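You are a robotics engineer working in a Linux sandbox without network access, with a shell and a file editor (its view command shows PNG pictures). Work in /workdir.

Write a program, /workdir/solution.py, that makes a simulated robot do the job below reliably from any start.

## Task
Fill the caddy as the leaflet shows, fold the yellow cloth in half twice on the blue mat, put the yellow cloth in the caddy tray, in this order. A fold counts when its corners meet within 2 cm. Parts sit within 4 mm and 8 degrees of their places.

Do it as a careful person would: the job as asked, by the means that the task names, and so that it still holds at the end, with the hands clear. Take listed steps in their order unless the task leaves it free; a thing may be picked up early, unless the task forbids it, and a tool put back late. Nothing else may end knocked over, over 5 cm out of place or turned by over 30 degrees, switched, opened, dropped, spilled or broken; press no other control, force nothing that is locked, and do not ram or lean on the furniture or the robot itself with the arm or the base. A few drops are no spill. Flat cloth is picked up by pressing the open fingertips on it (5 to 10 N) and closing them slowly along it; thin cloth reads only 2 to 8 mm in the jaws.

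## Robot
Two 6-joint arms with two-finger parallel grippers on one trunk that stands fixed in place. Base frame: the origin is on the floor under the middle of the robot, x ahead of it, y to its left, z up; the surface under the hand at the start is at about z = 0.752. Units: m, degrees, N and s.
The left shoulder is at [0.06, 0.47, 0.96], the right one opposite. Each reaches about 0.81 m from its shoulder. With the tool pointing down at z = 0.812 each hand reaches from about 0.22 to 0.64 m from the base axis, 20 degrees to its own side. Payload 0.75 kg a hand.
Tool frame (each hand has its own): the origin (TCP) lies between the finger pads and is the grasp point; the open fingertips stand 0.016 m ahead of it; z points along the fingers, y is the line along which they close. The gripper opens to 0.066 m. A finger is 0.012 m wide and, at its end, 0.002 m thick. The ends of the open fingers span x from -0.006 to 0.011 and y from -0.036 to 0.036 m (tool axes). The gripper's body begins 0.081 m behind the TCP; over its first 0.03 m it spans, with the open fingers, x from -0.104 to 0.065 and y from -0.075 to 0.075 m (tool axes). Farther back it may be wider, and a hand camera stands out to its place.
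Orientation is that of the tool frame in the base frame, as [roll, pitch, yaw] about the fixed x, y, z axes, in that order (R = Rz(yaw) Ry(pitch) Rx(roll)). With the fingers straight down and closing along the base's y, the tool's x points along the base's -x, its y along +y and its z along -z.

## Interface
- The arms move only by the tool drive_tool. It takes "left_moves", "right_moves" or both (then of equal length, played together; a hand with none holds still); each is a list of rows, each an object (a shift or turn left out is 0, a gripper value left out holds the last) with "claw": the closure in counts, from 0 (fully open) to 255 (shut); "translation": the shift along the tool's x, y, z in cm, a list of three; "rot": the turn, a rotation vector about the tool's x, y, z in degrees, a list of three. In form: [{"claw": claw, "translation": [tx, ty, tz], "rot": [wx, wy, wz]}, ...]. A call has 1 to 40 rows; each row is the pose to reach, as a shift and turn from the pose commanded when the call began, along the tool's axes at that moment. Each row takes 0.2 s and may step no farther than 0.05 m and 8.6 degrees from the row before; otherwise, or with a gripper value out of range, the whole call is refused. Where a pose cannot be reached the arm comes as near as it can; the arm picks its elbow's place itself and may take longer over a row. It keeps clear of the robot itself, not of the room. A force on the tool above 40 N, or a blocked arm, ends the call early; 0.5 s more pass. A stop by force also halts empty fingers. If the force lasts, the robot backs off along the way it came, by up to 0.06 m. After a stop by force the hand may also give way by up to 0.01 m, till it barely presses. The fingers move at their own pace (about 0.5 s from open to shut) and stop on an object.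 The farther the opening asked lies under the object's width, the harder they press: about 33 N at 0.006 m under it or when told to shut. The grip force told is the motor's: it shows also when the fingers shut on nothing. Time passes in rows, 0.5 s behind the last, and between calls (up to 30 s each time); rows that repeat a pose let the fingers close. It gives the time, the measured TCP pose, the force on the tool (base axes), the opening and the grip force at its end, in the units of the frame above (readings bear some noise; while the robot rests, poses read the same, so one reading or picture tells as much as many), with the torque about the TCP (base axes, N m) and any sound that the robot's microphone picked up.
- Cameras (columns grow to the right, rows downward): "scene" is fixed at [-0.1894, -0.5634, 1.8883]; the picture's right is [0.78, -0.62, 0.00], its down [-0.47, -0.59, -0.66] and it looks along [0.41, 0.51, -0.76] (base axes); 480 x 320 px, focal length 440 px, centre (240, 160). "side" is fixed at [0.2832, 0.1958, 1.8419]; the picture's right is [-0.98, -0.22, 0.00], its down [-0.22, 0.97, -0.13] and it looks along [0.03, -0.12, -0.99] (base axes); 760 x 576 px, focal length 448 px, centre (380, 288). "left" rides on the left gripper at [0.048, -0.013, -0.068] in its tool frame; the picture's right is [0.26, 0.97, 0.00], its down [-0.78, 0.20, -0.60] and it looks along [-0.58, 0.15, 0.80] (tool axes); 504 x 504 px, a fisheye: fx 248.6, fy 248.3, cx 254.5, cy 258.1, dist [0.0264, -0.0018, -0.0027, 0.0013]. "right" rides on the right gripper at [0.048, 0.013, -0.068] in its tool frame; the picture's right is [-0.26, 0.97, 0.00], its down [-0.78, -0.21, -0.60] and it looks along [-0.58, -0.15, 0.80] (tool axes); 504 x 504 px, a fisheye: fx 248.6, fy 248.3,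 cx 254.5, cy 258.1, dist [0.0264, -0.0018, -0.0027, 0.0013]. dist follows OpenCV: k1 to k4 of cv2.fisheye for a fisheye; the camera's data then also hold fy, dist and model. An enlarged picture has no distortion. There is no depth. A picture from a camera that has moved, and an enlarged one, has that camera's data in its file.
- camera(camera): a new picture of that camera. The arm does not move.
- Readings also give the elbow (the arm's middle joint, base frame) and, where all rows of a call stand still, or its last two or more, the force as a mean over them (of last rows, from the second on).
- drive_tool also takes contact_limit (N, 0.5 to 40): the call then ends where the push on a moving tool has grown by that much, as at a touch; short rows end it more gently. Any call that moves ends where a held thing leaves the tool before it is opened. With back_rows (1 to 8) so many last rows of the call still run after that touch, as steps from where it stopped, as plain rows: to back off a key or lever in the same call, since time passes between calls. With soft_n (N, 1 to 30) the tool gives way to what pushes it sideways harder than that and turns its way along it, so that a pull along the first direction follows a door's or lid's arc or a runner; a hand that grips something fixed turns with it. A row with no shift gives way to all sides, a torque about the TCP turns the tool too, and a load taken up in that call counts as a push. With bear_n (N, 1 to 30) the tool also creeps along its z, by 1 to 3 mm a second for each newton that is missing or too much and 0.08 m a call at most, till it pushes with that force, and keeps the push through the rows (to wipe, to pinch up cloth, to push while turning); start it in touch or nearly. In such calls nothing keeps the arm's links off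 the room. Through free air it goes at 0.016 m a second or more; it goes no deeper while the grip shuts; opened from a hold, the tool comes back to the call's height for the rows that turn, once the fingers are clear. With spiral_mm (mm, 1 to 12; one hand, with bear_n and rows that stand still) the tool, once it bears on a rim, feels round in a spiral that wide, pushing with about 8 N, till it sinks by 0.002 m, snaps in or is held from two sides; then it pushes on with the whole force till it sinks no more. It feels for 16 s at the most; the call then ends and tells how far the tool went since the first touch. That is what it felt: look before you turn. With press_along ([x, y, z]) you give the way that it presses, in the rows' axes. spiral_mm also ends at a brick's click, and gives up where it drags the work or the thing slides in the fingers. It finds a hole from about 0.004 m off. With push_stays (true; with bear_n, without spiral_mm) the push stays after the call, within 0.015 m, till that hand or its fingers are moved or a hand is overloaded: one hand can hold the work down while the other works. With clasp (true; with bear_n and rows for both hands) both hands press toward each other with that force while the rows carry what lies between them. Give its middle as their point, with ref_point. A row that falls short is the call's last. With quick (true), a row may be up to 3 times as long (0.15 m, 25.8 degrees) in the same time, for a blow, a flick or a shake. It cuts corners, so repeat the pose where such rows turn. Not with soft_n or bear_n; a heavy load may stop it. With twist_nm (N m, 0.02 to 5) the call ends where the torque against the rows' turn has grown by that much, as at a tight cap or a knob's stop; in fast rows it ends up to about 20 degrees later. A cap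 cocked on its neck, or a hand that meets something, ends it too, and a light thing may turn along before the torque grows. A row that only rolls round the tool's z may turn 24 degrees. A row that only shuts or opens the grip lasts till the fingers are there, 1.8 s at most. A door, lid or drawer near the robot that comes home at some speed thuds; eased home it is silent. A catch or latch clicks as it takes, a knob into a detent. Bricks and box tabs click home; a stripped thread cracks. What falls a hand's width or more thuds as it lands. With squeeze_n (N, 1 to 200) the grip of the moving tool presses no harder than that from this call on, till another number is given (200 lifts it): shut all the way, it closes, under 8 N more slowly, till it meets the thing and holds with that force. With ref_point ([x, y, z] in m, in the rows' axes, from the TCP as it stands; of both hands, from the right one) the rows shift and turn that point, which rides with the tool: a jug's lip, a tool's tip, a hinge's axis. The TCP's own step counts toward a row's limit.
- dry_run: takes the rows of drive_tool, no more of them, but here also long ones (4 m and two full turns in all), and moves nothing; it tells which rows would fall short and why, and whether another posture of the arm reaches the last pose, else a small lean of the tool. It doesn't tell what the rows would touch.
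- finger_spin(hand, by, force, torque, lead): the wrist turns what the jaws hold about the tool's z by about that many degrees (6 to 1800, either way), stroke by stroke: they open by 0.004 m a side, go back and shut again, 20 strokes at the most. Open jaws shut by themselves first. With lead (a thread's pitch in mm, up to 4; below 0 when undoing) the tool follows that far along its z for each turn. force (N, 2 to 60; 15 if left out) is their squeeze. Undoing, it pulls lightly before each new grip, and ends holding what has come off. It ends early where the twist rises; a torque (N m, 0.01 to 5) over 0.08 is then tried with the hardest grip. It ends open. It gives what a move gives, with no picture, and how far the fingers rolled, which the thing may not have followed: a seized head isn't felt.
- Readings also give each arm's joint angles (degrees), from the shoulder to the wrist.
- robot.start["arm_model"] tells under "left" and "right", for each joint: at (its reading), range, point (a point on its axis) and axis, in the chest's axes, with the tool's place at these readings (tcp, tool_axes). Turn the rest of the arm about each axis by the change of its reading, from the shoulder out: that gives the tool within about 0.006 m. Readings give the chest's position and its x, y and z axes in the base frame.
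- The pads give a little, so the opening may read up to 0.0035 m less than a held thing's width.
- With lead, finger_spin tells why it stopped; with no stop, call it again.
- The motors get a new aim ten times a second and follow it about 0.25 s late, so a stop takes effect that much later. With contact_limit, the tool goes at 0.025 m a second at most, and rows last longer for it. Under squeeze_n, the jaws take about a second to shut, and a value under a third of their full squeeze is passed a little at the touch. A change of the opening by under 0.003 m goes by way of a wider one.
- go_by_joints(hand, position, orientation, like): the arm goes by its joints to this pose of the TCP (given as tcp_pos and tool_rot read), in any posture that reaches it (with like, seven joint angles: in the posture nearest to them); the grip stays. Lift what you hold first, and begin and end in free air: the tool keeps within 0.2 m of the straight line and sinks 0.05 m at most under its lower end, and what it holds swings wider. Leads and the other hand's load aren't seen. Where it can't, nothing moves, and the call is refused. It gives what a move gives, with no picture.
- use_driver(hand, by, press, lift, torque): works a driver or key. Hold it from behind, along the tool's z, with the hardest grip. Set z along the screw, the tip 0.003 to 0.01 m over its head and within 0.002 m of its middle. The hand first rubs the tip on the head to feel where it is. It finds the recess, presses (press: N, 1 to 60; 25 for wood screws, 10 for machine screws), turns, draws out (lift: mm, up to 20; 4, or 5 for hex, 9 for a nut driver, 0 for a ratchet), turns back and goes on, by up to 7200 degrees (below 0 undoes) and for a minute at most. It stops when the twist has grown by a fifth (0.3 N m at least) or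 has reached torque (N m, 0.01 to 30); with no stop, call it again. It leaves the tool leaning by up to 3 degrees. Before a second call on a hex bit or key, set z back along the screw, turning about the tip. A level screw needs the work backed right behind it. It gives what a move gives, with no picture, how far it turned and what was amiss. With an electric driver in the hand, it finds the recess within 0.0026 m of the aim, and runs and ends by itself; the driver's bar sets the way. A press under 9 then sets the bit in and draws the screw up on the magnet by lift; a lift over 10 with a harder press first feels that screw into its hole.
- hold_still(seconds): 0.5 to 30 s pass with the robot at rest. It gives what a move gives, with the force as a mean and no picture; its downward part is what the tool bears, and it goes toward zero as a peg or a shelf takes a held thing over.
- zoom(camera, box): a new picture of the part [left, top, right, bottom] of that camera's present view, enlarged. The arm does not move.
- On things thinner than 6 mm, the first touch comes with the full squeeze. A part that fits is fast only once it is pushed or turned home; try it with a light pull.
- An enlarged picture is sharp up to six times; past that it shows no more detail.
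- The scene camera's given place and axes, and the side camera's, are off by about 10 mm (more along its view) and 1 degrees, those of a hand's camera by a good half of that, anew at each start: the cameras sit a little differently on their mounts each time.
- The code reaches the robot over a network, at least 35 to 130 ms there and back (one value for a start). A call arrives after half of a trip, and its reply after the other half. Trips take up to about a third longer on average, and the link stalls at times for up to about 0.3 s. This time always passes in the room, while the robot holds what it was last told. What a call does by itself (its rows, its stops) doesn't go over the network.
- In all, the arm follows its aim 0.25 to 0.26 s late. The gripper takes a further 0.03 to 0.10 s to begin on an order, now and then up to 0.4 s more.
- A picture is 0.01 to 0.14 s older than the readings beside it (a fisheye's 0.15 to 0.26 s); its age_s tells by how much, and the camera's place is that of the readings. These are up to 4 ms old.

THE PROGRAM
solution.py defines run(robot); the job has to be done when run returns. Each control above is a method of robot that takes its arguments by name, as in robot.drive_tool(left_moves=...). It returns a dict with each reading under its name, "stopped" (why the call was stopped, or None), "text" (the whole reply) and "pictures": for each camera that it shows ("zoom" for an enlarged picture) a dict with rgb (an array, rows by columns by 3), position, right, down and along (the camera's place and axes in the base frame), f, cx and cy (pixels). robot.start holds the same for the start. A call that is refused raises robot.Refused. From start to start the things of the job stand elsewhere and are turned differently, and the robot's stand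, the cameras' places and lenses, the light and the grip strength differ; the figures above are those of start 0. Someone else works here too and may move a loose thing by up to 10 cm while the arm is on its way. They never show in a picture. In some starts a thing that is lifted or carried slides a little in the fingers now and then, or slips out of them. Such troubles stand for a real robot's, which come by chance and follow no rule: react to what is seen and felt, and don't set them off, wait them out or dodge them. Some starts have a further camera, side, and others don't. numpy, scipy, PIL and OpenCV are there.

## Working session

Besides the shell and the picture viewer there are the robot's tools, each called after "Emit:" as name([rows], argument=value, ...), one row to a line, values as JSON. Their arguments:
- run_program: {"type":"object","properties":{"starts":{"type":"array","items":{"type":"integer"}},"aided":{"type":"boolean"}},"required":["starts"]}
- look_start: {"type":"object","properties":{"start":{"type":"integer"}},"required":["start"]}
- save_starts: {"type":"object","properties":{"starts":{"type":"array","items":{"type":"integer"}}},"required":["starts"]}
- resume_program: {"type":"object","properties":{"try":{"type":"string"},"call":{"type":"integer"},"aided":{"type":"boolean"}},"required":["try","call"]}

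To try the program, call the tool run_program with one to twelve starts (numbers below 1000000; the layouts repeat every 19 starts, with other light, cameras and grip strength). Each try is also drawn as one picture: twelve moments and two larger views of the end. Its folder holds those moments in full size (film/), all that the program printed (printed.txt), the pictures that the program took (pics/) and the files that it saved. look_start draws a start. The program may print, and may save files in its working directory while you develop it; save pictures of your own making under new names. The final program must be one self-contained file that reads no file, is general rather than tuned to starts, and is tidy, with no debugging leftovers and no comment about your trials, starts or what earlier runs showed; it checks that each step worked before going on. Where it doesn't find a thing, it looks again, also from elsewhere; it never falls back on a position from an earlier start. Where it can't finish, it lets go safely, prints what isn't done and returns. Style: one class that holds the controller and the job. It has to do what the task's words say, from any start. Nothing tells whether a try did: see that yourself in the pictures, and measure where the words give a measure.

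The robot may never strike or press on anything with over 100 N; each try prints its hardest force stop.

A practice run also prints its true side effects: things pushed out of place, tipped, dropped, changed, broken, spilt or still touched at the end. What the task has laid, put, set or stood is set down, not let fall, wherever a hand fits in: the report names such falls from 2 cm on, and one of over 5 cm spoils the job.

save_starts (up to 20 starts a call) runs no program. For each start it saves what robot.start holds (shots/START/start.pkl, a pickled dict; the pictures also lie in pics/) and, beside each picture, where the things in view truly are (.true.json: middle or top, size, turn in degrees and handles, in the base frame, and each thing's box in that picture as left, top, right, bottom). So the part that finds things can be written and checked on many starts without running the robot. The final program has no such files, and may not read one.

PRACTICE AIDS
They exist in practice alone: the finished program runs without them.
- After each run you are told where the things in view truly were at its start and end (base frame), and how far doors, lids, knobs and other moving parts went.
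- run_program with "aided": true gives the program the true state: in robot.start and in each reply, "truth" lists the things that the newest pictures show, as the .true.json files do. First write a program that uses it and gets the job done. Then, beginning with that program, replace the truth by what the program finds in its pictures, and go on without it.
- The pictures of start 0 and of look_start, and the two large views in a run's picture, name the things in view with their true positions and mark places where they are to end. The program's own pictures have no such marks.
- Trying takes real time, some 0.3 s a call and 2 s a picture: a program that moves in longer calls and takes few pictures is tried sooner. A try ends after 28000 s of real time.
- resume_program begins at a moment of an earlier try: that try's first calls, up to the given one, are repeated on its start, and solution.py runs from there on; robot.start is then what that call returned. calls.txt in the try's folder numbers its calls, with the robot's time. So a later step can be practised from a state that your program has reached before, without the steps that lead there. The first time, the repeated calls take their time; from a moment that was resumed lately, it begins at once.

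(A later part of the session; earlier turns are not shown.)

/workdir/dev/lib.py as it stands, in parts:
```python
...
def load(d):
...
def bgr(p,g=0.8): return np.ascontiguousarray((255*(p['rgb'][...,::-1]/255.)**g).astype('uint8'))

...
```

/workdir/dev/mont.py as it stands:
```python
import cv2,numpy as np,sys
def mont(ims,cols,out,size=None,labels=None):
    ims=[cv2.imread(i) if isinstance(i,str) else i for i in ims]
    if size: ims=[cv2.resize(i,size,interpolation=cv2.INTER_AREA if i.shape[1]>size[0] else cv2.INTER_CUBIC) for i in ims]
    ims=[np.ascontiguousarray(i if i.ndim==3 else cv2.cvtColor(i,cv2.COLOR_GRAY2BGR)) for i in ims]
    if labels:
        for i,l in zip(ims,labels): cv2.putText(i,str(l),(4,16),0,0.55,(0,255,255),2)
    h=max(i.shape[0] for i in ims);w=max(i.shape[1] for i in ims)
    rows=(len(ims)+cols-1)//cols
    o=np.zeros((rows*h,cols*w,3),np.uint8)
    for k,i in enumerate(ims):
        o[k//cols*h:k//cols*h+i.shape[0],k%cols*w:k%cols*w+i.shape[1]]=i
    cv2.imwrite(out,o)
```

Emit:
run_program(starts=[101,102,103,104,105,106,107,108], aided=true)

```text
start 101: the program ran to its end; ended at 963 s after 486 calls; force stops 1, the hardest at 40 N; side effects: none; picture: runs/034_start101/film.png
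truly, at the start (base frame, m): screen mist bottle middle [0.437, 0.314, 0.806], turned 14.0 degrees; dusting brush middle [0.35, 0.344, 0.796], turned 71.0 degrees; swab box middle [0.427, 0.429, 0.79], turned -172.0 degrees; lens pen middle [0.49, 0.274, 0.796], turned -92.0 degrees; dropper bottle middle [0.278, 0.436, 0.793], turned -10.0 degrees; yellow cloth middle [0.563, 0.367, 0.765], its own corners [[0.469, 0.422, 0.751], [0.485, 0.322, 0.751], [0.628, 0.254, 0.751], [0.522, 0.437, 0.754]], 27% lying open; blue mat top [0.47, 0.04, 0.752], turned -90.0 degrees; caddy tray top [0.405, -0.27, 0.754], turned -90.0 degrees; cleaning caddy middle [0.433, -0.27, 0.767], turned -90.0 degrees
truly, at the end (base frame, m): screen mist bottle middle [0.532, -0.194, 0.81], turned -45.0 degrees; dusting brush middle [0.533, -0.236, 0.8], turned 38.0 degrees; swab box middle [0.532, -0.279, 0.794], turned 90.0 degrees; lens pen middle [0.532, -0.315, 0.8], turned -87.0 degrees; dropper bottle middle [0.532, -0.35, 0.797], turned -55.0 degrees; yellow cloth middle [0.503, 0.037, 0.763], its own corners [[0.474, 0.226, 0.779], [0.446, 0.033, 0.766], [0.425, -0.081, 0.807], [0.489, 0.017, 0.753]], 30% lying open; blue mat top [0.47, 0.04, 0.752], turned -90.0 degrees; caddy tray top [0.405, -0.27, 0.754], turned -90.0 degrees; cleaning caddy middle [0.433, -0.27, 0.767], turned -90.0 degrees; leaflet middle [0.81, 0.064, 0.883], turned -83.0 degrees

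start 102: the program ran to its end; ended at 1138 s after 566 calls; force stops 0; side effects: none; picture: runs/034_start102/film.png
truly, at the start (base frame, m): screen mist bottle middle [0.328, 0.137, 0.808], turned -43.0 degrees; dusting brush middle [0.274, 0.294, 0.796], turned -72.0 degrees; swab box middle [0.334, 0.259, 0.79], turned -111.0 degrees; lens pen middle [0.464, 0.374, 0.796], turned -89.0 degrees; dropper bottle middle [0.396, 0.299, 0.793], turned 156.0 degrees; yellow cloth middle [0.565, 0.364, 0.767], its own corners [[0.459, 0.416, 0.759], [0.502, 0.349, 0.751], [0.641, 0.293, 0.751], [0.637, 0.472, 0.751]], 27% lying open; blue mat top [0.47, 0.04, 0.752], turned -90.0 degrees; caddy tray top [0.405, -0.27, 0.754], turned -90.0 degrees; cleaning caddy middle [0.433, -0.27, 0.767], turned -90.0 degrees
truly, at the end (base frame, m): screen mist bottle middle [0.534, -0.195, 0.81], turned -72.0 degrees; dusting brush middle [0.534, -0.237, 0.8], turned -72.0 degrees; swab box middle [0.533, -0.277, 0.794], turned -179.0 degrees; lens pen middle [0.532, -0.316, 0.8], turned -105.0 degrees; dropper bottle middle [0.533, -0.351, 0.797], turned 109.0 degrees; yellow cloth middle [0.47, 0.072, 0.755], its own corners [[0.471, -0.072, 0.767], [0.465, 0.206, 0.773], [0.344, 0.21, 0.758], [0.377, -0.074, 0.762]], 67% lying open; blue mat top [0.47, 0.04, 0.752], turned -90.0 degrees; caddy tray top [0.405, -0.27, 0.754], turned -90.0 degrees; cleaning caddy middle [0.433, -0.27, 0.767], turned -90.0 degrees; leaflet middle [0.869, -0.003, 0.883], turned -99.0 degrees

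start 103: the program ran to its end; ended at 648 s after 338 calls; force stops 0; side effects: wc cloth is still touched; picture: runs/034_start103/film.png
truly, at the start (base frame, m): screen mist bottle middle [0.318, 0.285, 0.806], turned -52.0 degrees; dusting brush middle [0.434, 0.362, 0.796], turned 101.0 degrees; swab box middle [0.309, 0.443, 0.79], turned -109.0 degrees; lens pen middle [0.374, 0.301, 0.796], turned -69.0 degrees; dropper bottle middle [0.351, 0.185, 0.795], turned -131.0 degrees; yellow cloth middle [0.582, 0.351, 0.767], its own corners [[0.47, 0.416, 0.751], [0.478, 0.311, 0.751], [0.663, 0.248, 0.751], [0.667, 0.454, 0.751]], 38% lying open; blue mat top [0.47, 0.04, 0.752], turned -90.0 degrees; caddy tray top [0.405, -0.27, 0.754], turned -90.0 degrees; cleaning caddy middle [0.433, -0.27, 0.767], turned -90.0 degrees
truly, at the end (base frame, m): screen mist bottle middle [0.532, -0.195, 0.81], turned -113.0 degrees; dusting brush middle [0.533, -0.237, 0.8], turned 55.0 degrees; swab box middle [0.531, -0.279, 0.794], turned -179.0 degrees; lens pen middle [0.531, -0.316, 0.8], turned -68.0 degrees; dropper bottle middle [0.531, -0.35, 0.797], turned -115.0 degrees; yellow cloth middle [0.507, 0.085, 0.767], its own corners [[0.463, 0.123, 0.762], [0.49, -0.07, 0.794], [0.492, 0.007, 0.763], [0.507, 0.206, 0.753]], 25% lying open; blue mat top [0.47, 0.04, 0.752], turned -90.0 degrees; caddy tray top [0.404, -0.27, 0.754], turned -90.0 degrees; cleaning caddy middle [0.432, -0.27, 0.767], turned -90.0 degrees; leaflet middle [0.784, 0.016, 0.883], turned -89.0 degrees
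EXC

start 104: the program ran to its end; ended at 771 s after 432 calls; force stops 0; side effects: none; picture: runs/034_start104/film.png
truly, at the start (base frame, m): screen mist bottle middle [0.329, 0.314, 0.806], turned 25.0 degrees; dusting brush middle [0.288, 0.401, 0.796], turned -148.0 degrees; swab box middle [0.271, 0.264, 0.79], turned 23.0 degrees; lens pen middle [0.276, 0.343, 0.796], turned -79.0 degrees; dropper bottle middle [0.354, 0.259, 0.793], turned 160.0 degrees; yellow cloth middle [0.568, 0.346, 0.768], its own corners [[0.46, 0.405, 0.753], [0.486, 0.303, 0.751], [0.605, 0.237, 0.751], [0.634, 0.371, 0.788]], 29% lying open; blue mat top [0.47, 0.04, 0.752], turned -90.0 degrees; caddy tray top [0.405, -0.27, 0.754], turned -90.0 degrees; cleaning caddy middle [0.433, -0.27, 0.767], turned -90.0 degrees
truly, at the end (base frame, m): screen mist bottle middle [0.534, -0.195, 0.81], turned -19.0 degrees; dusting brush middle [0.532, -0.236, 0.8], turned -149.0 degrees; swab box middle [0.534, -0.279, 0.794], turned 1.0 degrees; lens pen middle [0.532, -0.316, 0.8], turned -76.0 degrees; dropper bottle middle [0.533, -0.351, 0.797], turned 146.0 degrees; yellow cloth middle [0.399, -0.29, 0.77], its own corners [[0.314, -0.311, 0.764], [0.396, -0.266, 0.755], [0.38, -0.26, 0.755], [0.334, -0.348, 0.755]], 21% lying open; blue mat top [0.47, 0.04, 0.752], turned -90.0 degrees; caddy tray top [0.405, -0.27, 0.754], turned -90.0 degrees; cleaning caddy middle [0.433, -0.27, 0.767], turned -90.0 degrees

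start 105: the program ran to its end; ended at 790 s after 405 calls; force stops 0; side effects: none; picture: runs/034_start105/film.png
truly, at the start (base frame, m): screen mist bottle middle [0.403, 0.139, 0.808], turned -21.0 degrees; dusting brush middle [0.421, 0.327, 0.796], turned 44.0 degrees; swab box middle [0.335, 0.204, 0.792], turned -7.0 degrees; lens pen middle [0.331, 0.379, 0.796], turned -97.0 degrees; dropper bottle middle [0.283, 0.397, 0.793], turned 42.0 degrees; yellow cloth middle [0.555, 0.401, 0.768], its own corners [[0.439, 0.462, 0.751], [0.469, 0.364, 0.751], [0.645, 0.336, 0.751], [0.609, 0.493, 0.751]], 33% lying open; blue mat top [0.47, 0.09, 0.752], turned -90.0 degrees; caddy tray top [0.405, -0.22, 0.754], turned -90.0 degrees; cleaning caddy middle [0.433, -0.22, 0.767], turned -90.0 degrees
truly, at the end (base frame, m): screen mist bottle middle [0.533, -0.144, 0.81], turned -67.0 degrees; dusting brush middle [0.533, -0.187, 0.8], turned -2.0 degrees; swab box middle [0.532, -0.228, 0.794], turned -91.0 degrees; lens pen middle [0.533, -0.265, 0.8], turned -112.0 degrees; dropper bottle middle [0.533, -0.299, 0.797], turned -1.0 degrees; yellow cloth middle [0.389, -0.215, 0.76], its own corners [[0.317, -0.28, 0.765], [0.329, -0.264, 0.766], [0.307, -0.254, 0.78], [0.314, -0.273, 0.776]], 26% lying open; blue mat top [0.47, 0.09, 0.752], turned -90.0 degrees; caddy tray top [0.405, -0.22, 0.754], turned -90.0 degrees; cleaning caddy middle [0.433, -0.22, 0.767], turned -90.0 degrees

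start 106: the program ran to its end; ended at 883 s after 454 calls; force stops 0; side effects: none; picture: runs/034_start106/film.png
truly, at the start (base frame, m): screen mist bottle middle [0.392, 0.364, 0.806], turned -75.0 degrees; dusting brush middle [0.398, 0.25, 0.796], turned 111.0 degrees; swab box middle [0.37, 0.425, 0.79], turned -139.0 degrees; lens pen middle [0.278, 0.266, 0.796], turned -86.0 degrees; dropper bottle middle [0.353, 0.07, 0.795], turned -131.0 degrees; yellow cloth middle [0.51, 0.315, 0.771], its own corners [[0.427, 0.397, 0.751], [0.447, 0.278, 0.751], [0.562, 0.232, 0.751], [0.518, 0.426, 0.756]], 24% lying open; blue mat top [0.42, -0.01, 0.752], turned -90.0 degrees; caddy tray top [0.355, -0.32, 0.754], turned -90.0 degrees; cleaning caddy middle [0.383, -0.32, 0.767], turned -90.0 degrees
truly, at the end (base frame, m): screen mist bottle middle [0.483, -0.245, 0.81], turned -136.0 degrees; dusting brush middle [0.483, -0.287, 0.8], turned 81.0 degrees; swab box middle [0.481, -0.329, 0.794], turned -180.0 degrees; lens pen middle [0.482, -0.366, 0.8], turned -70.0 degrees; dropper bottle middle [0.48, -0.4, 0.797], turned -131.0 degrees; yellow cloth middle [0.409, 0.039, 0.757], its own corners [[0.417, -0.107, 0.763], [0.281, -0.099, 0.754], [0.292, 0.193, 0.752], [0.427, 0.157, 0.754]], 72% lying open; blue mat top [0.42, -0.01, 0.752], turned -90.0 degrees; caddy tray top [0.354, -0.319, 0.754], turned -91.0 degrees; cleaning caddy middle [0.382, -0.319, 0.767], turned -91.0 degrees; leaflet middle [0.81, -0.082, 0.883], turned -107.0 degrees

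start 107: the program ran to its end; ended at 703 s after 381 calls; force stops 2, the hardest at 44 N; side effects: wc cloth is still touched; picture: runs/034_start107/film.png
truly, at the start (base frame, m): screen mist bottle middle [0.416, 0.317, 0.806], turned -24.0 degrees; dusting brush middle [0.297, 0.366, 0.796], turned 112.0 degrees; swab box middle [0.29, 0.263, 0.79], turned 45.0 degrees; lens pen middle [0.397, 0.414, 0.796], turned -84.0 degrees; dropper bottle middle [0.339, 0.253, 0.793], turned -88.0 degrees; yellow cloth middle [0.555, 0.346, 0.768], its own corners [[0.446, 0.407, 0.751], [0.489, 0.307, 0.751], [0.615, 0.236, 0.751], [0.535, 0.402, 0.789]], 30% lying open; blue mat top [0.47, 0.04, 0.752], turned -90.0 degrees; caddy tray top [0.405, -0.27, 0.754], turned -90.0 degrees; cleaning caddy middle [0.433, -0.27, 0.767], turned -90.0 degrees
truly, at the end (base frame, m): screen mist bottle middle [0.534, -0.194, 0.81], turned -85.0 degrees; dusting brush middle [0.532, -0.237, 0.8], turned 96.0 degrees; swab box middle [0.532, -0.279, 0.794], turned 0.0 degrees; lens pen middle [0.533, -0.315, 0.8], turned -99.0 degrees; dropper bottle middle [0.532, -0.35, 0.797], turned -102.0 degrees; yellow cloth middle [0.506, 0.075, 0.766], its own corners [[0.516, -0.046, 0.753], [0.482, 0.047, 0.753], [0.495, 0.261, 0.763], [0.535, 0.093, 0.757]], 24% lying open; blue mat top [0.47, 0.04, 0.752], turned -90.0 degrees; caddy tray top [0.405, -0.27, 0.754], turned -90.0 degrees; cleaning caddy middle [0.433, -0.27, 0.767], turned -90.0 degrees; leaflet middle [0.87, 0.011, 0.883], turned -105.0 degrees
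EXC

start 108: the program ran to its end; ended at 1166 s after 568 calls; force stops 0; side effects: none; picture: runs/034_start108/film.png
truly, at the start (base frame, m): screen mist bottle middle [0.331, 0.254, 0.806], turned 138.0 degrees; dusting brush middle [0.508, 0.267, 0.796], turned 159.0 degrees; swab box middle [0.498, 0.455, 0.79], turned 104.0 degrees; lens pen middle [0.394, 0.408, 0.796], turned -72.0 degrees; dropper bottle middle [0.303, 0.374, 0.793], turned 66.0 degrees; yellow cloth middle [0.565, 0.36, 0.768], its own corners [[0.46, 0.435, 0.751], [0.49, 0.326, 0.751], [0.638, 0.261, 0.751], [0.625, 0.442, 0.751]], 28% lying open; blue mat top [0.47, 0.04, 0.752], turned -90.0 degrees; caddy tray top [0.405, -0.27, 0.754], turned -90.0 degrees; cleaning caddy middle [0.433, -0.27, 0.767], turned -90.0 degrees
truly, at the end (base frame, m): screen mist bottle middle [0.532, -0.193, 0.81], turned 91.0 degrees; dusting brush middle [0.533, -0.236, 0.8], turned 128.0 degrees; swab box middle [0.532, -0.278, 0.794], turned -1.0 degrees; lens pen middle [0.534, -0.314, 0.8], turned -80.0 degrees; dropper bottle middle [0.534, -0.349, 0.797], turned 51.0 degrees; yellow cloth middle [0.459, 0.086, 0.756], its own corners [[0.349, 0.238, 0.76], [0.461, 0.203, 0.757], [0.474, -0.066, 0.771], [0.346, -0.044, 0.763]], 68% lying open; blue mat top [0.47, 0.04, 0.752], turned -90.0 degrees; caddy tray top [0.405, -0.27, 0.754], turned -90.0 degrees; cleaning caddy middle [0.433, -0.27, 0.767], turned -90.0 degrees; leaflet middle [0.833, 0.021, 0.883], turned -97.0 degrees
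```

```bash
cd /workdir; for d in runs/034_*; do echo $d; sed -n '/CHECKPOINT filled/,$p' $d/out.txt | grep -v "scoop.*True\|look\|stretch\|hanging\|near_corn" | cut -c1-170; done
```

```text
runs/034_start101
CHECKPOINT filled 375.0
  cloth spread [[-119, 156, 765], [2, 156, 768], [18, -109, 773], [3, 164, 764]] d [121, 298, 122, 266, 9, 274] 0.32 0.778
  cloth spread [[10, 174, 761], [133, 39, 753], [7, -94, 785], [43, 38, 770]] d [183, 269, 140, 186, 92, 138] 0.24 0.797
  cloth spread [[-109, 161, 760], [-1, 162, 774], [32, -75, 794], [10, 157, 766]] d [109, 277, 119, 240, 14, 235] 0.33 0.794
   stopped 726.0 stopped in row 5 (right hand): the force on the tool passed its limit at 40 N (the reading
ERR the cloth slipped or caught
  cloth down [[-41, 177, 755], [-69, 146, 758], [-86, -113, 773], [-57, 119, 757]] d [42, 294, 60, 260, 30, 234] 0.24 0.809
 793.0 fold_once -> (False, [([-70.0, 131.0], 188), ([-128.0, -96.0], 129)]) p31
  cloth relaid [[-52, 210, 751], [53, 150, 754], [6, -125, 761], [-92, -75, 767]] d [121, 340, 288, 279, 268, 110] 0.59 0.784
 814.3 scoop left -> (False, [-50.0, 208.0], -54, 'tilt', 2, 0.0) p33
 860.6 fold_once -> (False, [([-146.0, 112.0], 109), ([-147.0, -166.0], 93)]) p37
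  cloth relaid [[-11, 165, 756], [-132, 135, 762], [-103, -145, 762], [-4, -116, 763]] d [125, 323, 281, 282, 282, 103] 0.67 0.768
  cloth spread [[4, 186, 779], [-24, -7, 766], [-46, -120, 806], [19, -23, 753]] d [196, 311, 211, 122, 48, 128] 0.3 0.806
runs/034_start102
CHECKPOINT filled 502.9
  cloth spread [[-111, 174, 755], [10, 162, 758], [11, -97, 775], [7, 174, 755]] d [122, 298, 118, 260, 13, 272] 0.33 0.777
ERR the cloth is not where it was
  cloth down [[-7, 218, 768], [-45, 8, 757], [-124, -158, 760], [9, 24, 753]] d [214, 394, 195, 184, 56, 226] 0.33 0.781
 673.8 scoop left -> (False, [-8.0, 212.0], -92, 'tilt', 2, 0.0) p12
  cloth spread [[-106, 193, 751], [0, 178, 763], [-5, -97, 766], [-1, 171, 756]] d [108, 308, 107, 275, 10, 268] 0.33 0.772
 847.4 scoop left -> (False, [-66.0, 189.0], -25, 'tilt', 1, 0.0) p25
  cloth spread [[-2, 158, 763], [-43, 45, 753], [23, -130, 761], [39, 74, 764]] d [121, 289, 94, 187, 88, 205] 0.29 0.786
ERR the cloth is not where it was
  cloth down [[-57, 166, 757], [-88, -23, 756], [-40, -179, 754], [-72, -32, 753]] d [192, 345, 199, 163, 19, 150] 0.33 0.785
  cloth spread [[-96, -64, 753], [-142, 131, 762], [5, 167, 758], [11, -78, 780]] d [201, 252, 111, 151, 260, 246] 0.59 0.783
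  cloth spread [[1, -112, 767], [-5, 166, 773], [-126, 170, 758], [-93, -114, 762]] d [278, 309, 94, 122, 294, 286] 0.67 0.776
runs/034_start103
CHECKPOINT filled 407.4
   stopped 420.3 stopped in row 4 (left hand): the held thing left the tool; the commanded pose is now the 
 420.3 scoop left -> (False, [8.0, 270.0], 44, 'tilt', 3, 0.0002) p1
 451.8 scoop right -> (False, [6.0, -78.0], 69, 'tilt', 8, 0.0661) p5
 453.6 scoop right -> (False, [6.0, -78.0], 68, 'tilt', 7, 0.0661) p6
 455.3 scoop right -> (False, [5.0, -78.0], 68, 'tilt', 7, 0.0661) p7
ERR the cloth's lowest corner could not be taken
  cloth down [[-123, 124, 758], [-61, 74, 789], [-72, 94, 755], [55, -22, 753]] d [86, 59, 230, 41, 155, 172] 0.3 0.791
  cloth spread [[-120, 149, 754], [-59, -115, 766], [20, -102, 770], [-4, 172, 761]] d [271, 288, 118, 80, 292, 275] 0.58 0.783
   MISS left 57.5 time_s: 643.8 left_tcp_pos: [0.4619, 0.0422, 0.9081] left_tool_rot: [171.3, 2.7, 88.0] left_force: [-4.2, 5.5, -1.4] left_moment: [0.01, 0.0, 0.02] left
   MISS left 116.5 time_s: 645.4 left_tcp_pos: [0.4636, 0.0417, 0.9082] left_tool_rot: [171.1, 2.9, 88.0] left_force: [-2.3, 3.2, -0.2] left_moment: [0.06, -0.01, 0.05] l
   MISS left 116.4 time_s: 646.2 left_tcp_pos: [0.4637, 0.0417, 0.9081] left_tool_rot: [171.1, 2.9, 88.0] left_force: [-2.3, 2.2, -0.8] left_moment: [0.02, 0.04, 0.08] le
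   MISS left 116.3 time_s: 647.1 left_tcp_pos: [0.4637, 0.0417, 0.908] left_tool_rot: [171.1, 2.9, 88.0] left_force: [-2.8, 2.9, 0.3] left_moment: [0.07, 0.0, 0.07] left_
   MISS left 116.3 time_s: 648.0 left_tcp_pos: [0.4638, 0.0417, 0.908] left_tool_rot: [171.1, 2.9, 88.0] left_force: [-1.7, 2.8, 0.0] left_moment: [0.02, 0.02, 0.08] left
Traceback (most recent call last):
  File "solution.py", line 1560, in run
    try: experiment(j)
         ~~~~~~~~~~^^^
  File "solution.py", line 1606, in experiment
    if C is None or fails>1: j.spread(p,rim,attempt);fails=0;cl(j,tag='spread');continue
                             ~~~~~~~~^^^^^^^^^^^^^^^
  File "solution.py", line 1394, in spread
    if not self.take_tip("left", xy, along(180), -90):
           ~~~~~~~~~~~~~^^^^^^^^^^^^^^^^^^^^^^^^^^^^^
  File "solution.py", line 1308, in take_tip
    if self.scoop(hand, xy, inward, yaw, inside):
       ~~~~~~~~~~^^^^^^^^^^^^^^^^^^^^^^^^^^^^^^^
  File "solution.py", line 1567, in f
    r=base(self,*a,**k);say('%6.1f'%self.now['time_s'],name,*[getattr(x,'name',x) for x in a if isinstance(x,(str,SimpleNamespace))],'->',fmt(self,r,*a) if fmt else r,'p%
  File "solution.py", line 936, in scoop
    self.drive({hand: self.joint_path(hand, way + [raised(pose, 0.001) for pose in poses])},
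    ~~~~~~~~~~^^^^^^^^^^^^^^^^^^^^^^^^^^^^^^^^^^^^^^^^^^^^^^^^^^^^^^^^^^^^^^^^^^^^^^^^^^^^^^
  File "solution.py", line 1518, in drive
    ok = super().drive(paths, *a, **o)
  File "solution.py", line 669, in drive
    self.take(self.robot.drive_tool(**moves, **options))
              ~~~~~~~~~~~~~~~~~~~~~^^^^^^^^^^^^^^^^^^^^
Refused: row 1 steps farther than a row can; nothing moved

runs/034_start104
CHECKPOINT filled 480.9
  cloth spread [[-124, 195, 751], [-7, 164, 756], [18, -111, 785], [-134, -93, 755]] d [121, 339, 288, 278, 287, 156] 0.7 0.787
 628.7 fold_once -> (False, [([-139.0, 126.0], 121), ([-155.0, -145.0], 91)]) p11
  cloth relaid [[24, 175, 786], [-125, 151, 753], [-108, -125, 764], [2, -93, 786]] d [154, 328, 269, 277, 277, 117] 0.64 0.786
 687.9 fold_once -> (True, [([-142.0, 128.0], 98), ([-143.0, -155.0], 102)]) p16
 699.0 folded -> (True, [289.0, 144.0, 307.0, 136.0], 10.8) p18
  cloth fold1 [[-145, 130, 753], [-147, 118, 753], [-146, -158, 763], [-144, -156, 756]] d [12, 288, 286, 276, 274, 8] 0.5 0.768
CHECKPOINT fold1_2 700.3
 729.2 folded -> (True, [139.0, 145.0, 147.0, 147.0], 8.2) p21
  cloth fold2 [[-138, -154, 763], [-143, -148, 766], [-146, -162, 756], [-145, -157, 753]] d [8, 13, 13, 18, 16, 6] 0.26 0.785
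CHECKPOINT fold2_2 730.5
  cloth pat [[-138, -155, 761], [-143, -148, 766], [-146, -162, 756], [-145, -156, 754]] d [10, 12, 10, 18, 15, 6] 0.27 0.784
  cloth pat2 [[-138, -155, 761], [-143, -148, 766], [-146, -162, 756], [-145, -156, 754]] d [10, 12, 10, 18, 15, 6] 0.27 0.779
 744.8 folded -> (True, [138.0, 145.0, 148.0, 146.0], 8.0) p23
  cloth tray [[-156, -351, 764], [-74, -306, 755], [-90, -300, 755], [-136, -388, 755]] d [94, 84, 43, 17, 103, 99] 0.21 0.805
 769.6 folded -> (False, [159.0, 136.0, 117.0, 100.0], 20.9) p26
  cloth end [[-156, -351, 764], [-74, -306, 755], [-90, -300, 755], [-136, -388, 755]] d [94, 84, 43, 17, 103, 99] 0.21 0.805
runs/034_start105
CHECKPOINT filled 380.4
  cloth spread [[-147, 173, 753], [7, 172, 760], [6, -106, 767], [-119, -108, 762]] d [154, 318, 282, 278, 307, 125] 0.72 0.784
 513.5 scoop right -> (False, [-72.0, -57.0], 66, 'tilt', 8, 0.066) p11
 515.2 scoop right -> (False, [-70.0, -57.0], 69, 'tilt', 7, 0.066) p12
 516.8 scoop right -> (False, [-70.0, -57.0], 68, 'tilt', 7, 0.066) p13
ERR the cloth's lowest corner could not be taken
  cloth down [[-24, 188, 752], [-82, 21, 758], [-25, 29, 763], [-59, -29, 762]] d [177, 159, 220, 58, 55, 67] 0.25 0.813
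   stopped 550.2 stopped in row 4 (left hand): the held thing left the tool; the commanded pose is now the 
 550.2 scoop left -> (False, [-88.0, 184.0], -51, 'tilt', 3, 0.0) p15
  cloth spread [[-142, 176, 753], [2, 174, 764], [-4, -96, 763], [-113, -105, 763]] d [144, 305, 283, 270, 302, 109] 0.69 0.782
 698.6 fold_once -> (True, [([-157.0, 109.0], 103), ([-152.0, -170.0], 95)]) p26
 709.8 folded -> (True, [288.0, 144.0, 303.0, 142.0], 6.8) p28
  cloth fold1 [[-161, 108, 766], [-155, 114, 754], [-154, -172, 753], [-151, -172, 768]] d [15, 280, 280, 286, 286, 15] 0.5 0.768
CHECKPOINT fold1_3 711.6
 742.1 folded -> (True, [141.0, 147.0, 151.0, 140.0], 10.8) p31
  cloth fold2 [[-143, -183, 757], [-142, -177, 761], [-154, -172, 753], [-156, -175, 761]] d [7, 16, 16, 15, 14, 9] 0.26 0.78
CHECKPOINT fold2_3 743.8
  cloth pat [[-144, -185, 756], [-145, -178, 761], [-154, -172, 753], [-156, -175, 760]] d [9, 17, 16, 14, 11, 8] 0.26 0.78
  cloth pat2 [[-144, -185, 756], [-146, -178, 761], [-154, -172, 753], [-156, -175, 760]] d [9, 17, 16, 13, 10, 8] 0.26 0.778
 758.5 folded -> (True, [142.0, 149.0, 150.0, 140.0], 10.5) p33
  cloth tray [[-153, -370, 765], [-141, -354, 766], [-163, -344, 780], [-156, -363, 776]] d [20, 32, 13, 28, 20, 21] 0.26 0.787
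 787.5 folded -> (True, [143.0, 154.0, 138.0, 142.0], 9.5) p36
  cloth end [[-153, -370, 765], [-141, -354, 766], [-163, -344, 780], [-156, -363, 776]] d [20, 32, 13, 28, 20, 21] 0.26 0.787
runs/034_start106
CHECKPOINT filled 336.2
  cloth spread [[35, -115, 762], [-70, -124, 755], [-131, 159, 762], [-4, 157, 755]] d [106, 320, 275, 290, 289, 127] 0.61 0.775
 483.8 fold_once -> (False, [([-141.0, 89.0], 129), ([-120.0, -194.0], 101)]) p11
  cloth relaid [[-73, -168, 753], [-7, -88, 774], [22, 184, 754], [-131, 106, 753]] d [106, 365, 280, 274, 231, 172] 0.66 0.774
 539.3 fold_once -> (False, [([-142.0, 112.0], 104), ([-137.0, -165.0], 103)]) p16
  cloth relaid [[-1, -134, 759], [-88, -145, 767], [-136, 137, 754], [-26, 138, 755]] d [88, 303, 273, 286, 290, 110] 0.66 0.767
  cloth spread [[27, -119, 753], [-59, -118, 761], [-103, 170, 757], [7, 159, 757]] d [86, 317, 279, 291, 285, 110] 0.6 0.774
 694.4 fold_once -> (False, [([-128.0, 126.0], 135), ([-146.0, -151.0], 98)]) p28
  cloth relaid [[-104, -139, 764], [-34, -99, 761], [-23, 173, 755], [-125, 137, 755]] d [81, 322, 277, 272, 253, 108] 0.63 0.774
  cloth spread [[-82, -50, 753], [8, -62, 773], [5, 171, 759], [-143, 146, 753]] d [93, 238, 205, 233, 258, 150] 0.62 0.774
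  cloth spread [[-3, -97, 763], [-139, -89, 754], [-128, 203, 752], [7, 167, 754]] d [136, 325, 264, 292, 295, 140] 0.72 0.776
runs/034_start107
CHECKPOINT filled 366.7
   stopped 438.0 stopped in row 4 (left hand): the arm was blocked (hand on the other arm); the commanded p
   MISS left 40.3 time_s: 441.9 left_tcp_pos: [0.4099, 0.0716, 0.7687] left_tool_rot: [177.8, 1.7, 111.0] left_force: [-11.3, 0.5, 7.0] left_moment: [0.16, -0.93, -0.69] 
 443.3 scoop left -> (False, [-52.0, 56.0], 24, 'tilt', 2, 0.0) p6
   stopped 452.3 stopped in row 3 (left hand): the force on the tool passed its limit at 43 N (the readings
 453.7 scoop left -> (False, [-52.0, 55.0], 27, 'tilt', 4, 0.0002) p7
   stopped 463.1 stopped in row 3 (left hand): the force on the tool passed its limit at 44 N (the readings
 464.4 scoop left -> (False, [-52.0, 56.0], 24, 'tilt', 4, 0.0) p8
ERR the cloth's next corner could not be taken
  cloth down [[74, -10, 753], [4, 114, 757], [-34, 49, 755], [-36, -48, 795]] d [142, 123, 124, 75, 171, 105] 0.23 0.811
  cloth spread [[-62, -136, 753], [19, -68, 763], [4, 182, 758], [-109, 154, 753]] d [106, 325, 294, 250, 256, 116] 0.62 0.786
 628.2 fold_once -> (False, [([-149.0, 130.0], 108), ([-141.0, -136.0], 149)]) p20
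  cloth relaid [[-16, -106, 760], [-85, -100, 753], [-138, 158, 759], [-17, 167, 755]] d [70, 291, 273, 264, 276, 121] 0.66 0.767
   MISS left 44.9 time_s: 699.0 left_tcp_pos: [0.4582, 0.0372, 0.9024] left_tool_rot: [174.1, 7.0, 92.4] left_force: [-5.3, 6.7, 2.9] left_moment: [-0.08, -0.13, 0.08] le
   MISS left 107.3 time_s: 700.4 left_tcp_pos: [0.4615, 0.0403, 0.9] left_tool_rot: [174.1, 6.7, 93.0] left_force: [-3.4, 6.7, 0.4] left_moment: [-0.02, -0.13, 0.04] left
   MISS left 107.2 time_s: 701.2 left_tcp_pos: [0.4615, 0.0403, 0.8999] left_tool_rot: [174.1, 6.7, 93.0] left_force: [-3.4, 6.8, 1.7] left_moment: [-0.08, -0.11, 0.03] l
   MISS left 107.2 time_s: 702.0 left_tcp_pos: [0.4615, 0.0403, 0.8999] left_tool_rot: [174.1, 6.7, 93.0] left_force: [-3.3, 6.6, 0.7] left_moment: [-0.08, -0.1, 0.04] le
   MISS left 107.2 time_s: 702.8 left_tcp_pos: [0.4616, 0.0403, 0.8999] left_tool_rot: [174.1, 6.7, 93.0] left_force: [-3.5, 6.1, 1.9] left_moment: [-0.07, -0.12, 0.0] le
Traceback (most recent call last):
  File "solution.py", line 1560, in run
    try: experiment(j)
         ~~~~~~~~~~^^^
  File "solution.py", line 1606, in experiment
    if C is None or fails>1: j.spread(p,rim,attempt);fails=0;cl(j,tag='spread');continue
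                             ~~~~~~~~^^^^^^^^^^^^^^^
  File "solution.py", line 1394, in spread
    if not self.take_tip("left", xy, along(180), -90):
           ~~~~~~~~~~~~~^^^^^^^^^^^^^^^^^^^^^^^^^^^^^
  File "solution.py", line 1308, in take_tip
    if self.scoop(hand, xy, inward, yaw, inside):
       ~~~~~~~~~~^^^^^^^^^^^^^^^^^^^^^^^^^^^^^^^
  File "solution.py", line 1567, in f
    r=base(self,*a,**k);say('%6.1f'%self.now['time_s'],name,*[getattr(x,'name',x) for x in a if isinstance(x,(str,SimpleNamespace))],'->',fmt(self,r,*a) if fmt else r,'p%
  File "solution.py", line 936, in scoop
    self.drive({hand: self.joint_path(hand, way + [raised(pose, 0.001) for pose in poses])},
    ~~~~~~~~~~^^^^^^^^^^^^^^^^^^^^^^^^^^^^^^^^^^^^^^^^^^^^^^^^^^^^^^^^^^^^^^^^^^^^^^^^^^^^^^
  File "solution.py", line 1518, in drive
    ok = super().drive(paths, *a, **o)
  File "solution.py", line 669, in drive
    self.take(self.robot.drive_tool(**moves, **options))
              ~~~~~~~~~~~~~~~~~~~~~^^^^^^^^^^^^^^^^^^^^
Refused: row 1 steps farther than a row can; nothing moved

runs/034_start108
CHECKPOINT filled 443.9
  cloth spread [[-119, 151, 753], [-2, 171, 762], [27, -100, 762], [-1, 175, 761]] d [119, 290, 121, 272, 4, 276] 0.34 0.776
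  cloth spread [[7, 182, 753], [4, 82, 756], [34, -146, 776], [1, 81, 761]] d [100, 330, 102, 231, 6, 230] 0.29 0.787
  cloth spread [[16, 164, 762], [-56, 16, 755], [6, -99, 775], [-76, 27, 765]] d [165, 264, 165, 132, 25, 151] 0.31 0.805
   MISS left 31.4 time_s: 819.6 left_tcp_pos: [0.4989, 0.2084, 0.8469] left_tool_rot: [179.8, -0.5, 88.4] left_force: [0.2, -0.3, -1.7] left_moment: [0.01, -0.08, 0.06] l
  cloth spread [[14, 178, 759], [32, 66, 762], [42, -159, 765], [42, 83, 753]] d [114, 338, 99, 225, 22, 242] 0.26 0.785
 904.6 scoop right -> (False, [-167.0, -41.0], 55, 'tilt', 2, 0.0003) p34
 920.2 scoop right -> (False, [-166.0, -22.0], 30, 'tilt', 2, 0.0) p35
  cloth spread [[-98, 165, 756], [56, 253, 751], [47, 80, 753], [-21, 226, 765]] d [177, 168, 99, 173, 83, 162] 0.25 0.802
   MISS left 228.0 time_s: 1038.0 left_tcp_pos: [0.4374, 0.1075, 0.8748] left_tool_rot: [179.9, -0.1, 96.9] left_force: [-7.9, 19.6, 1.4] left_moment: [-4.04, -0.77, -0.5
   MISS right 272.7 time_s: 1038.0 left_tcp_pos: [0.4374, 0.1075, 0.8748] left_tool_rot: [179.9, -0.1, 96.9] left_force: [-7.9, 19.6, 1.4] left_moment: [-4.04, -0.77, -0.
   stopped 1039.4 stopped in row 4 (right hand): the arm was blocked (hand on the other arm); the commanded 
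ERR the cloth slipped or caught
   MISS left 39.5 time_s: 1047.7 left_tcp_pos: [0.4234, 0.2099, 0.8467] left_tool_rot: [-179.9, 0.3, 116.8] left_force: [-0.3, 0.9, -2.3] left_moment: [-0.01, -0.02, 0.02
   MISS right 49.1 time_s: 1047.7 left_tcp_pos: [0.4234, 0.2099, 0.8467] left_tool_rot: [-179.9, 0.3, 116.8] left_force: [-0.3, 0.9, -2.3] left_moment: [-0.01, -0.02, 0.0
  cloth down [[0, 141, 757], [-104, 106, 759], [-79, -53, 753], [-38, 61, 753]] d [110, 210, 89, 161, 80, 121] 0.22 0.805
1099.2 scoop right -> (False, [-160.0, -44.0], 60, 'tilt', 1, 0.0) p49
  cloth spread [[-121, 198, 760], [-9, 163, 757], [4, -106, 771], [-124, -84, 763]] d [117, 329, 282, 270, 272, 130] 0.68 0.778
```

```bash
cd /workdir
cat > dev/w.py <<'E'
from lib import *
# w.py size run:start:idx,idx ...
S=int(sys.argv[1]);ims=[];lab=[]
for a in sys.argv[2:]:
    r,s,I=a.split(':');L=pickle.load(open(f'runs/{int(r):03d}_start{s}/log.pkl','rb'))['pics']
    for i in eval('['+I+']'):
        im=bgr(L[i]);k=S/max(im.shape[:2]);ims.append(cv2.resize(im,None,fx=k,fy=k,interpolation=cv2.INTER_AREA));lab.append(f"{s}/{i} {L[i]['t']:.0f}")
mont(ims,min(len(ims),1600//S),'v/a.png',labels=lab)
E
python3 dev/w.py 266 "34:104:*range(0,18)" "34:106:*range(0,18)"
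```

```text
(no output)
```

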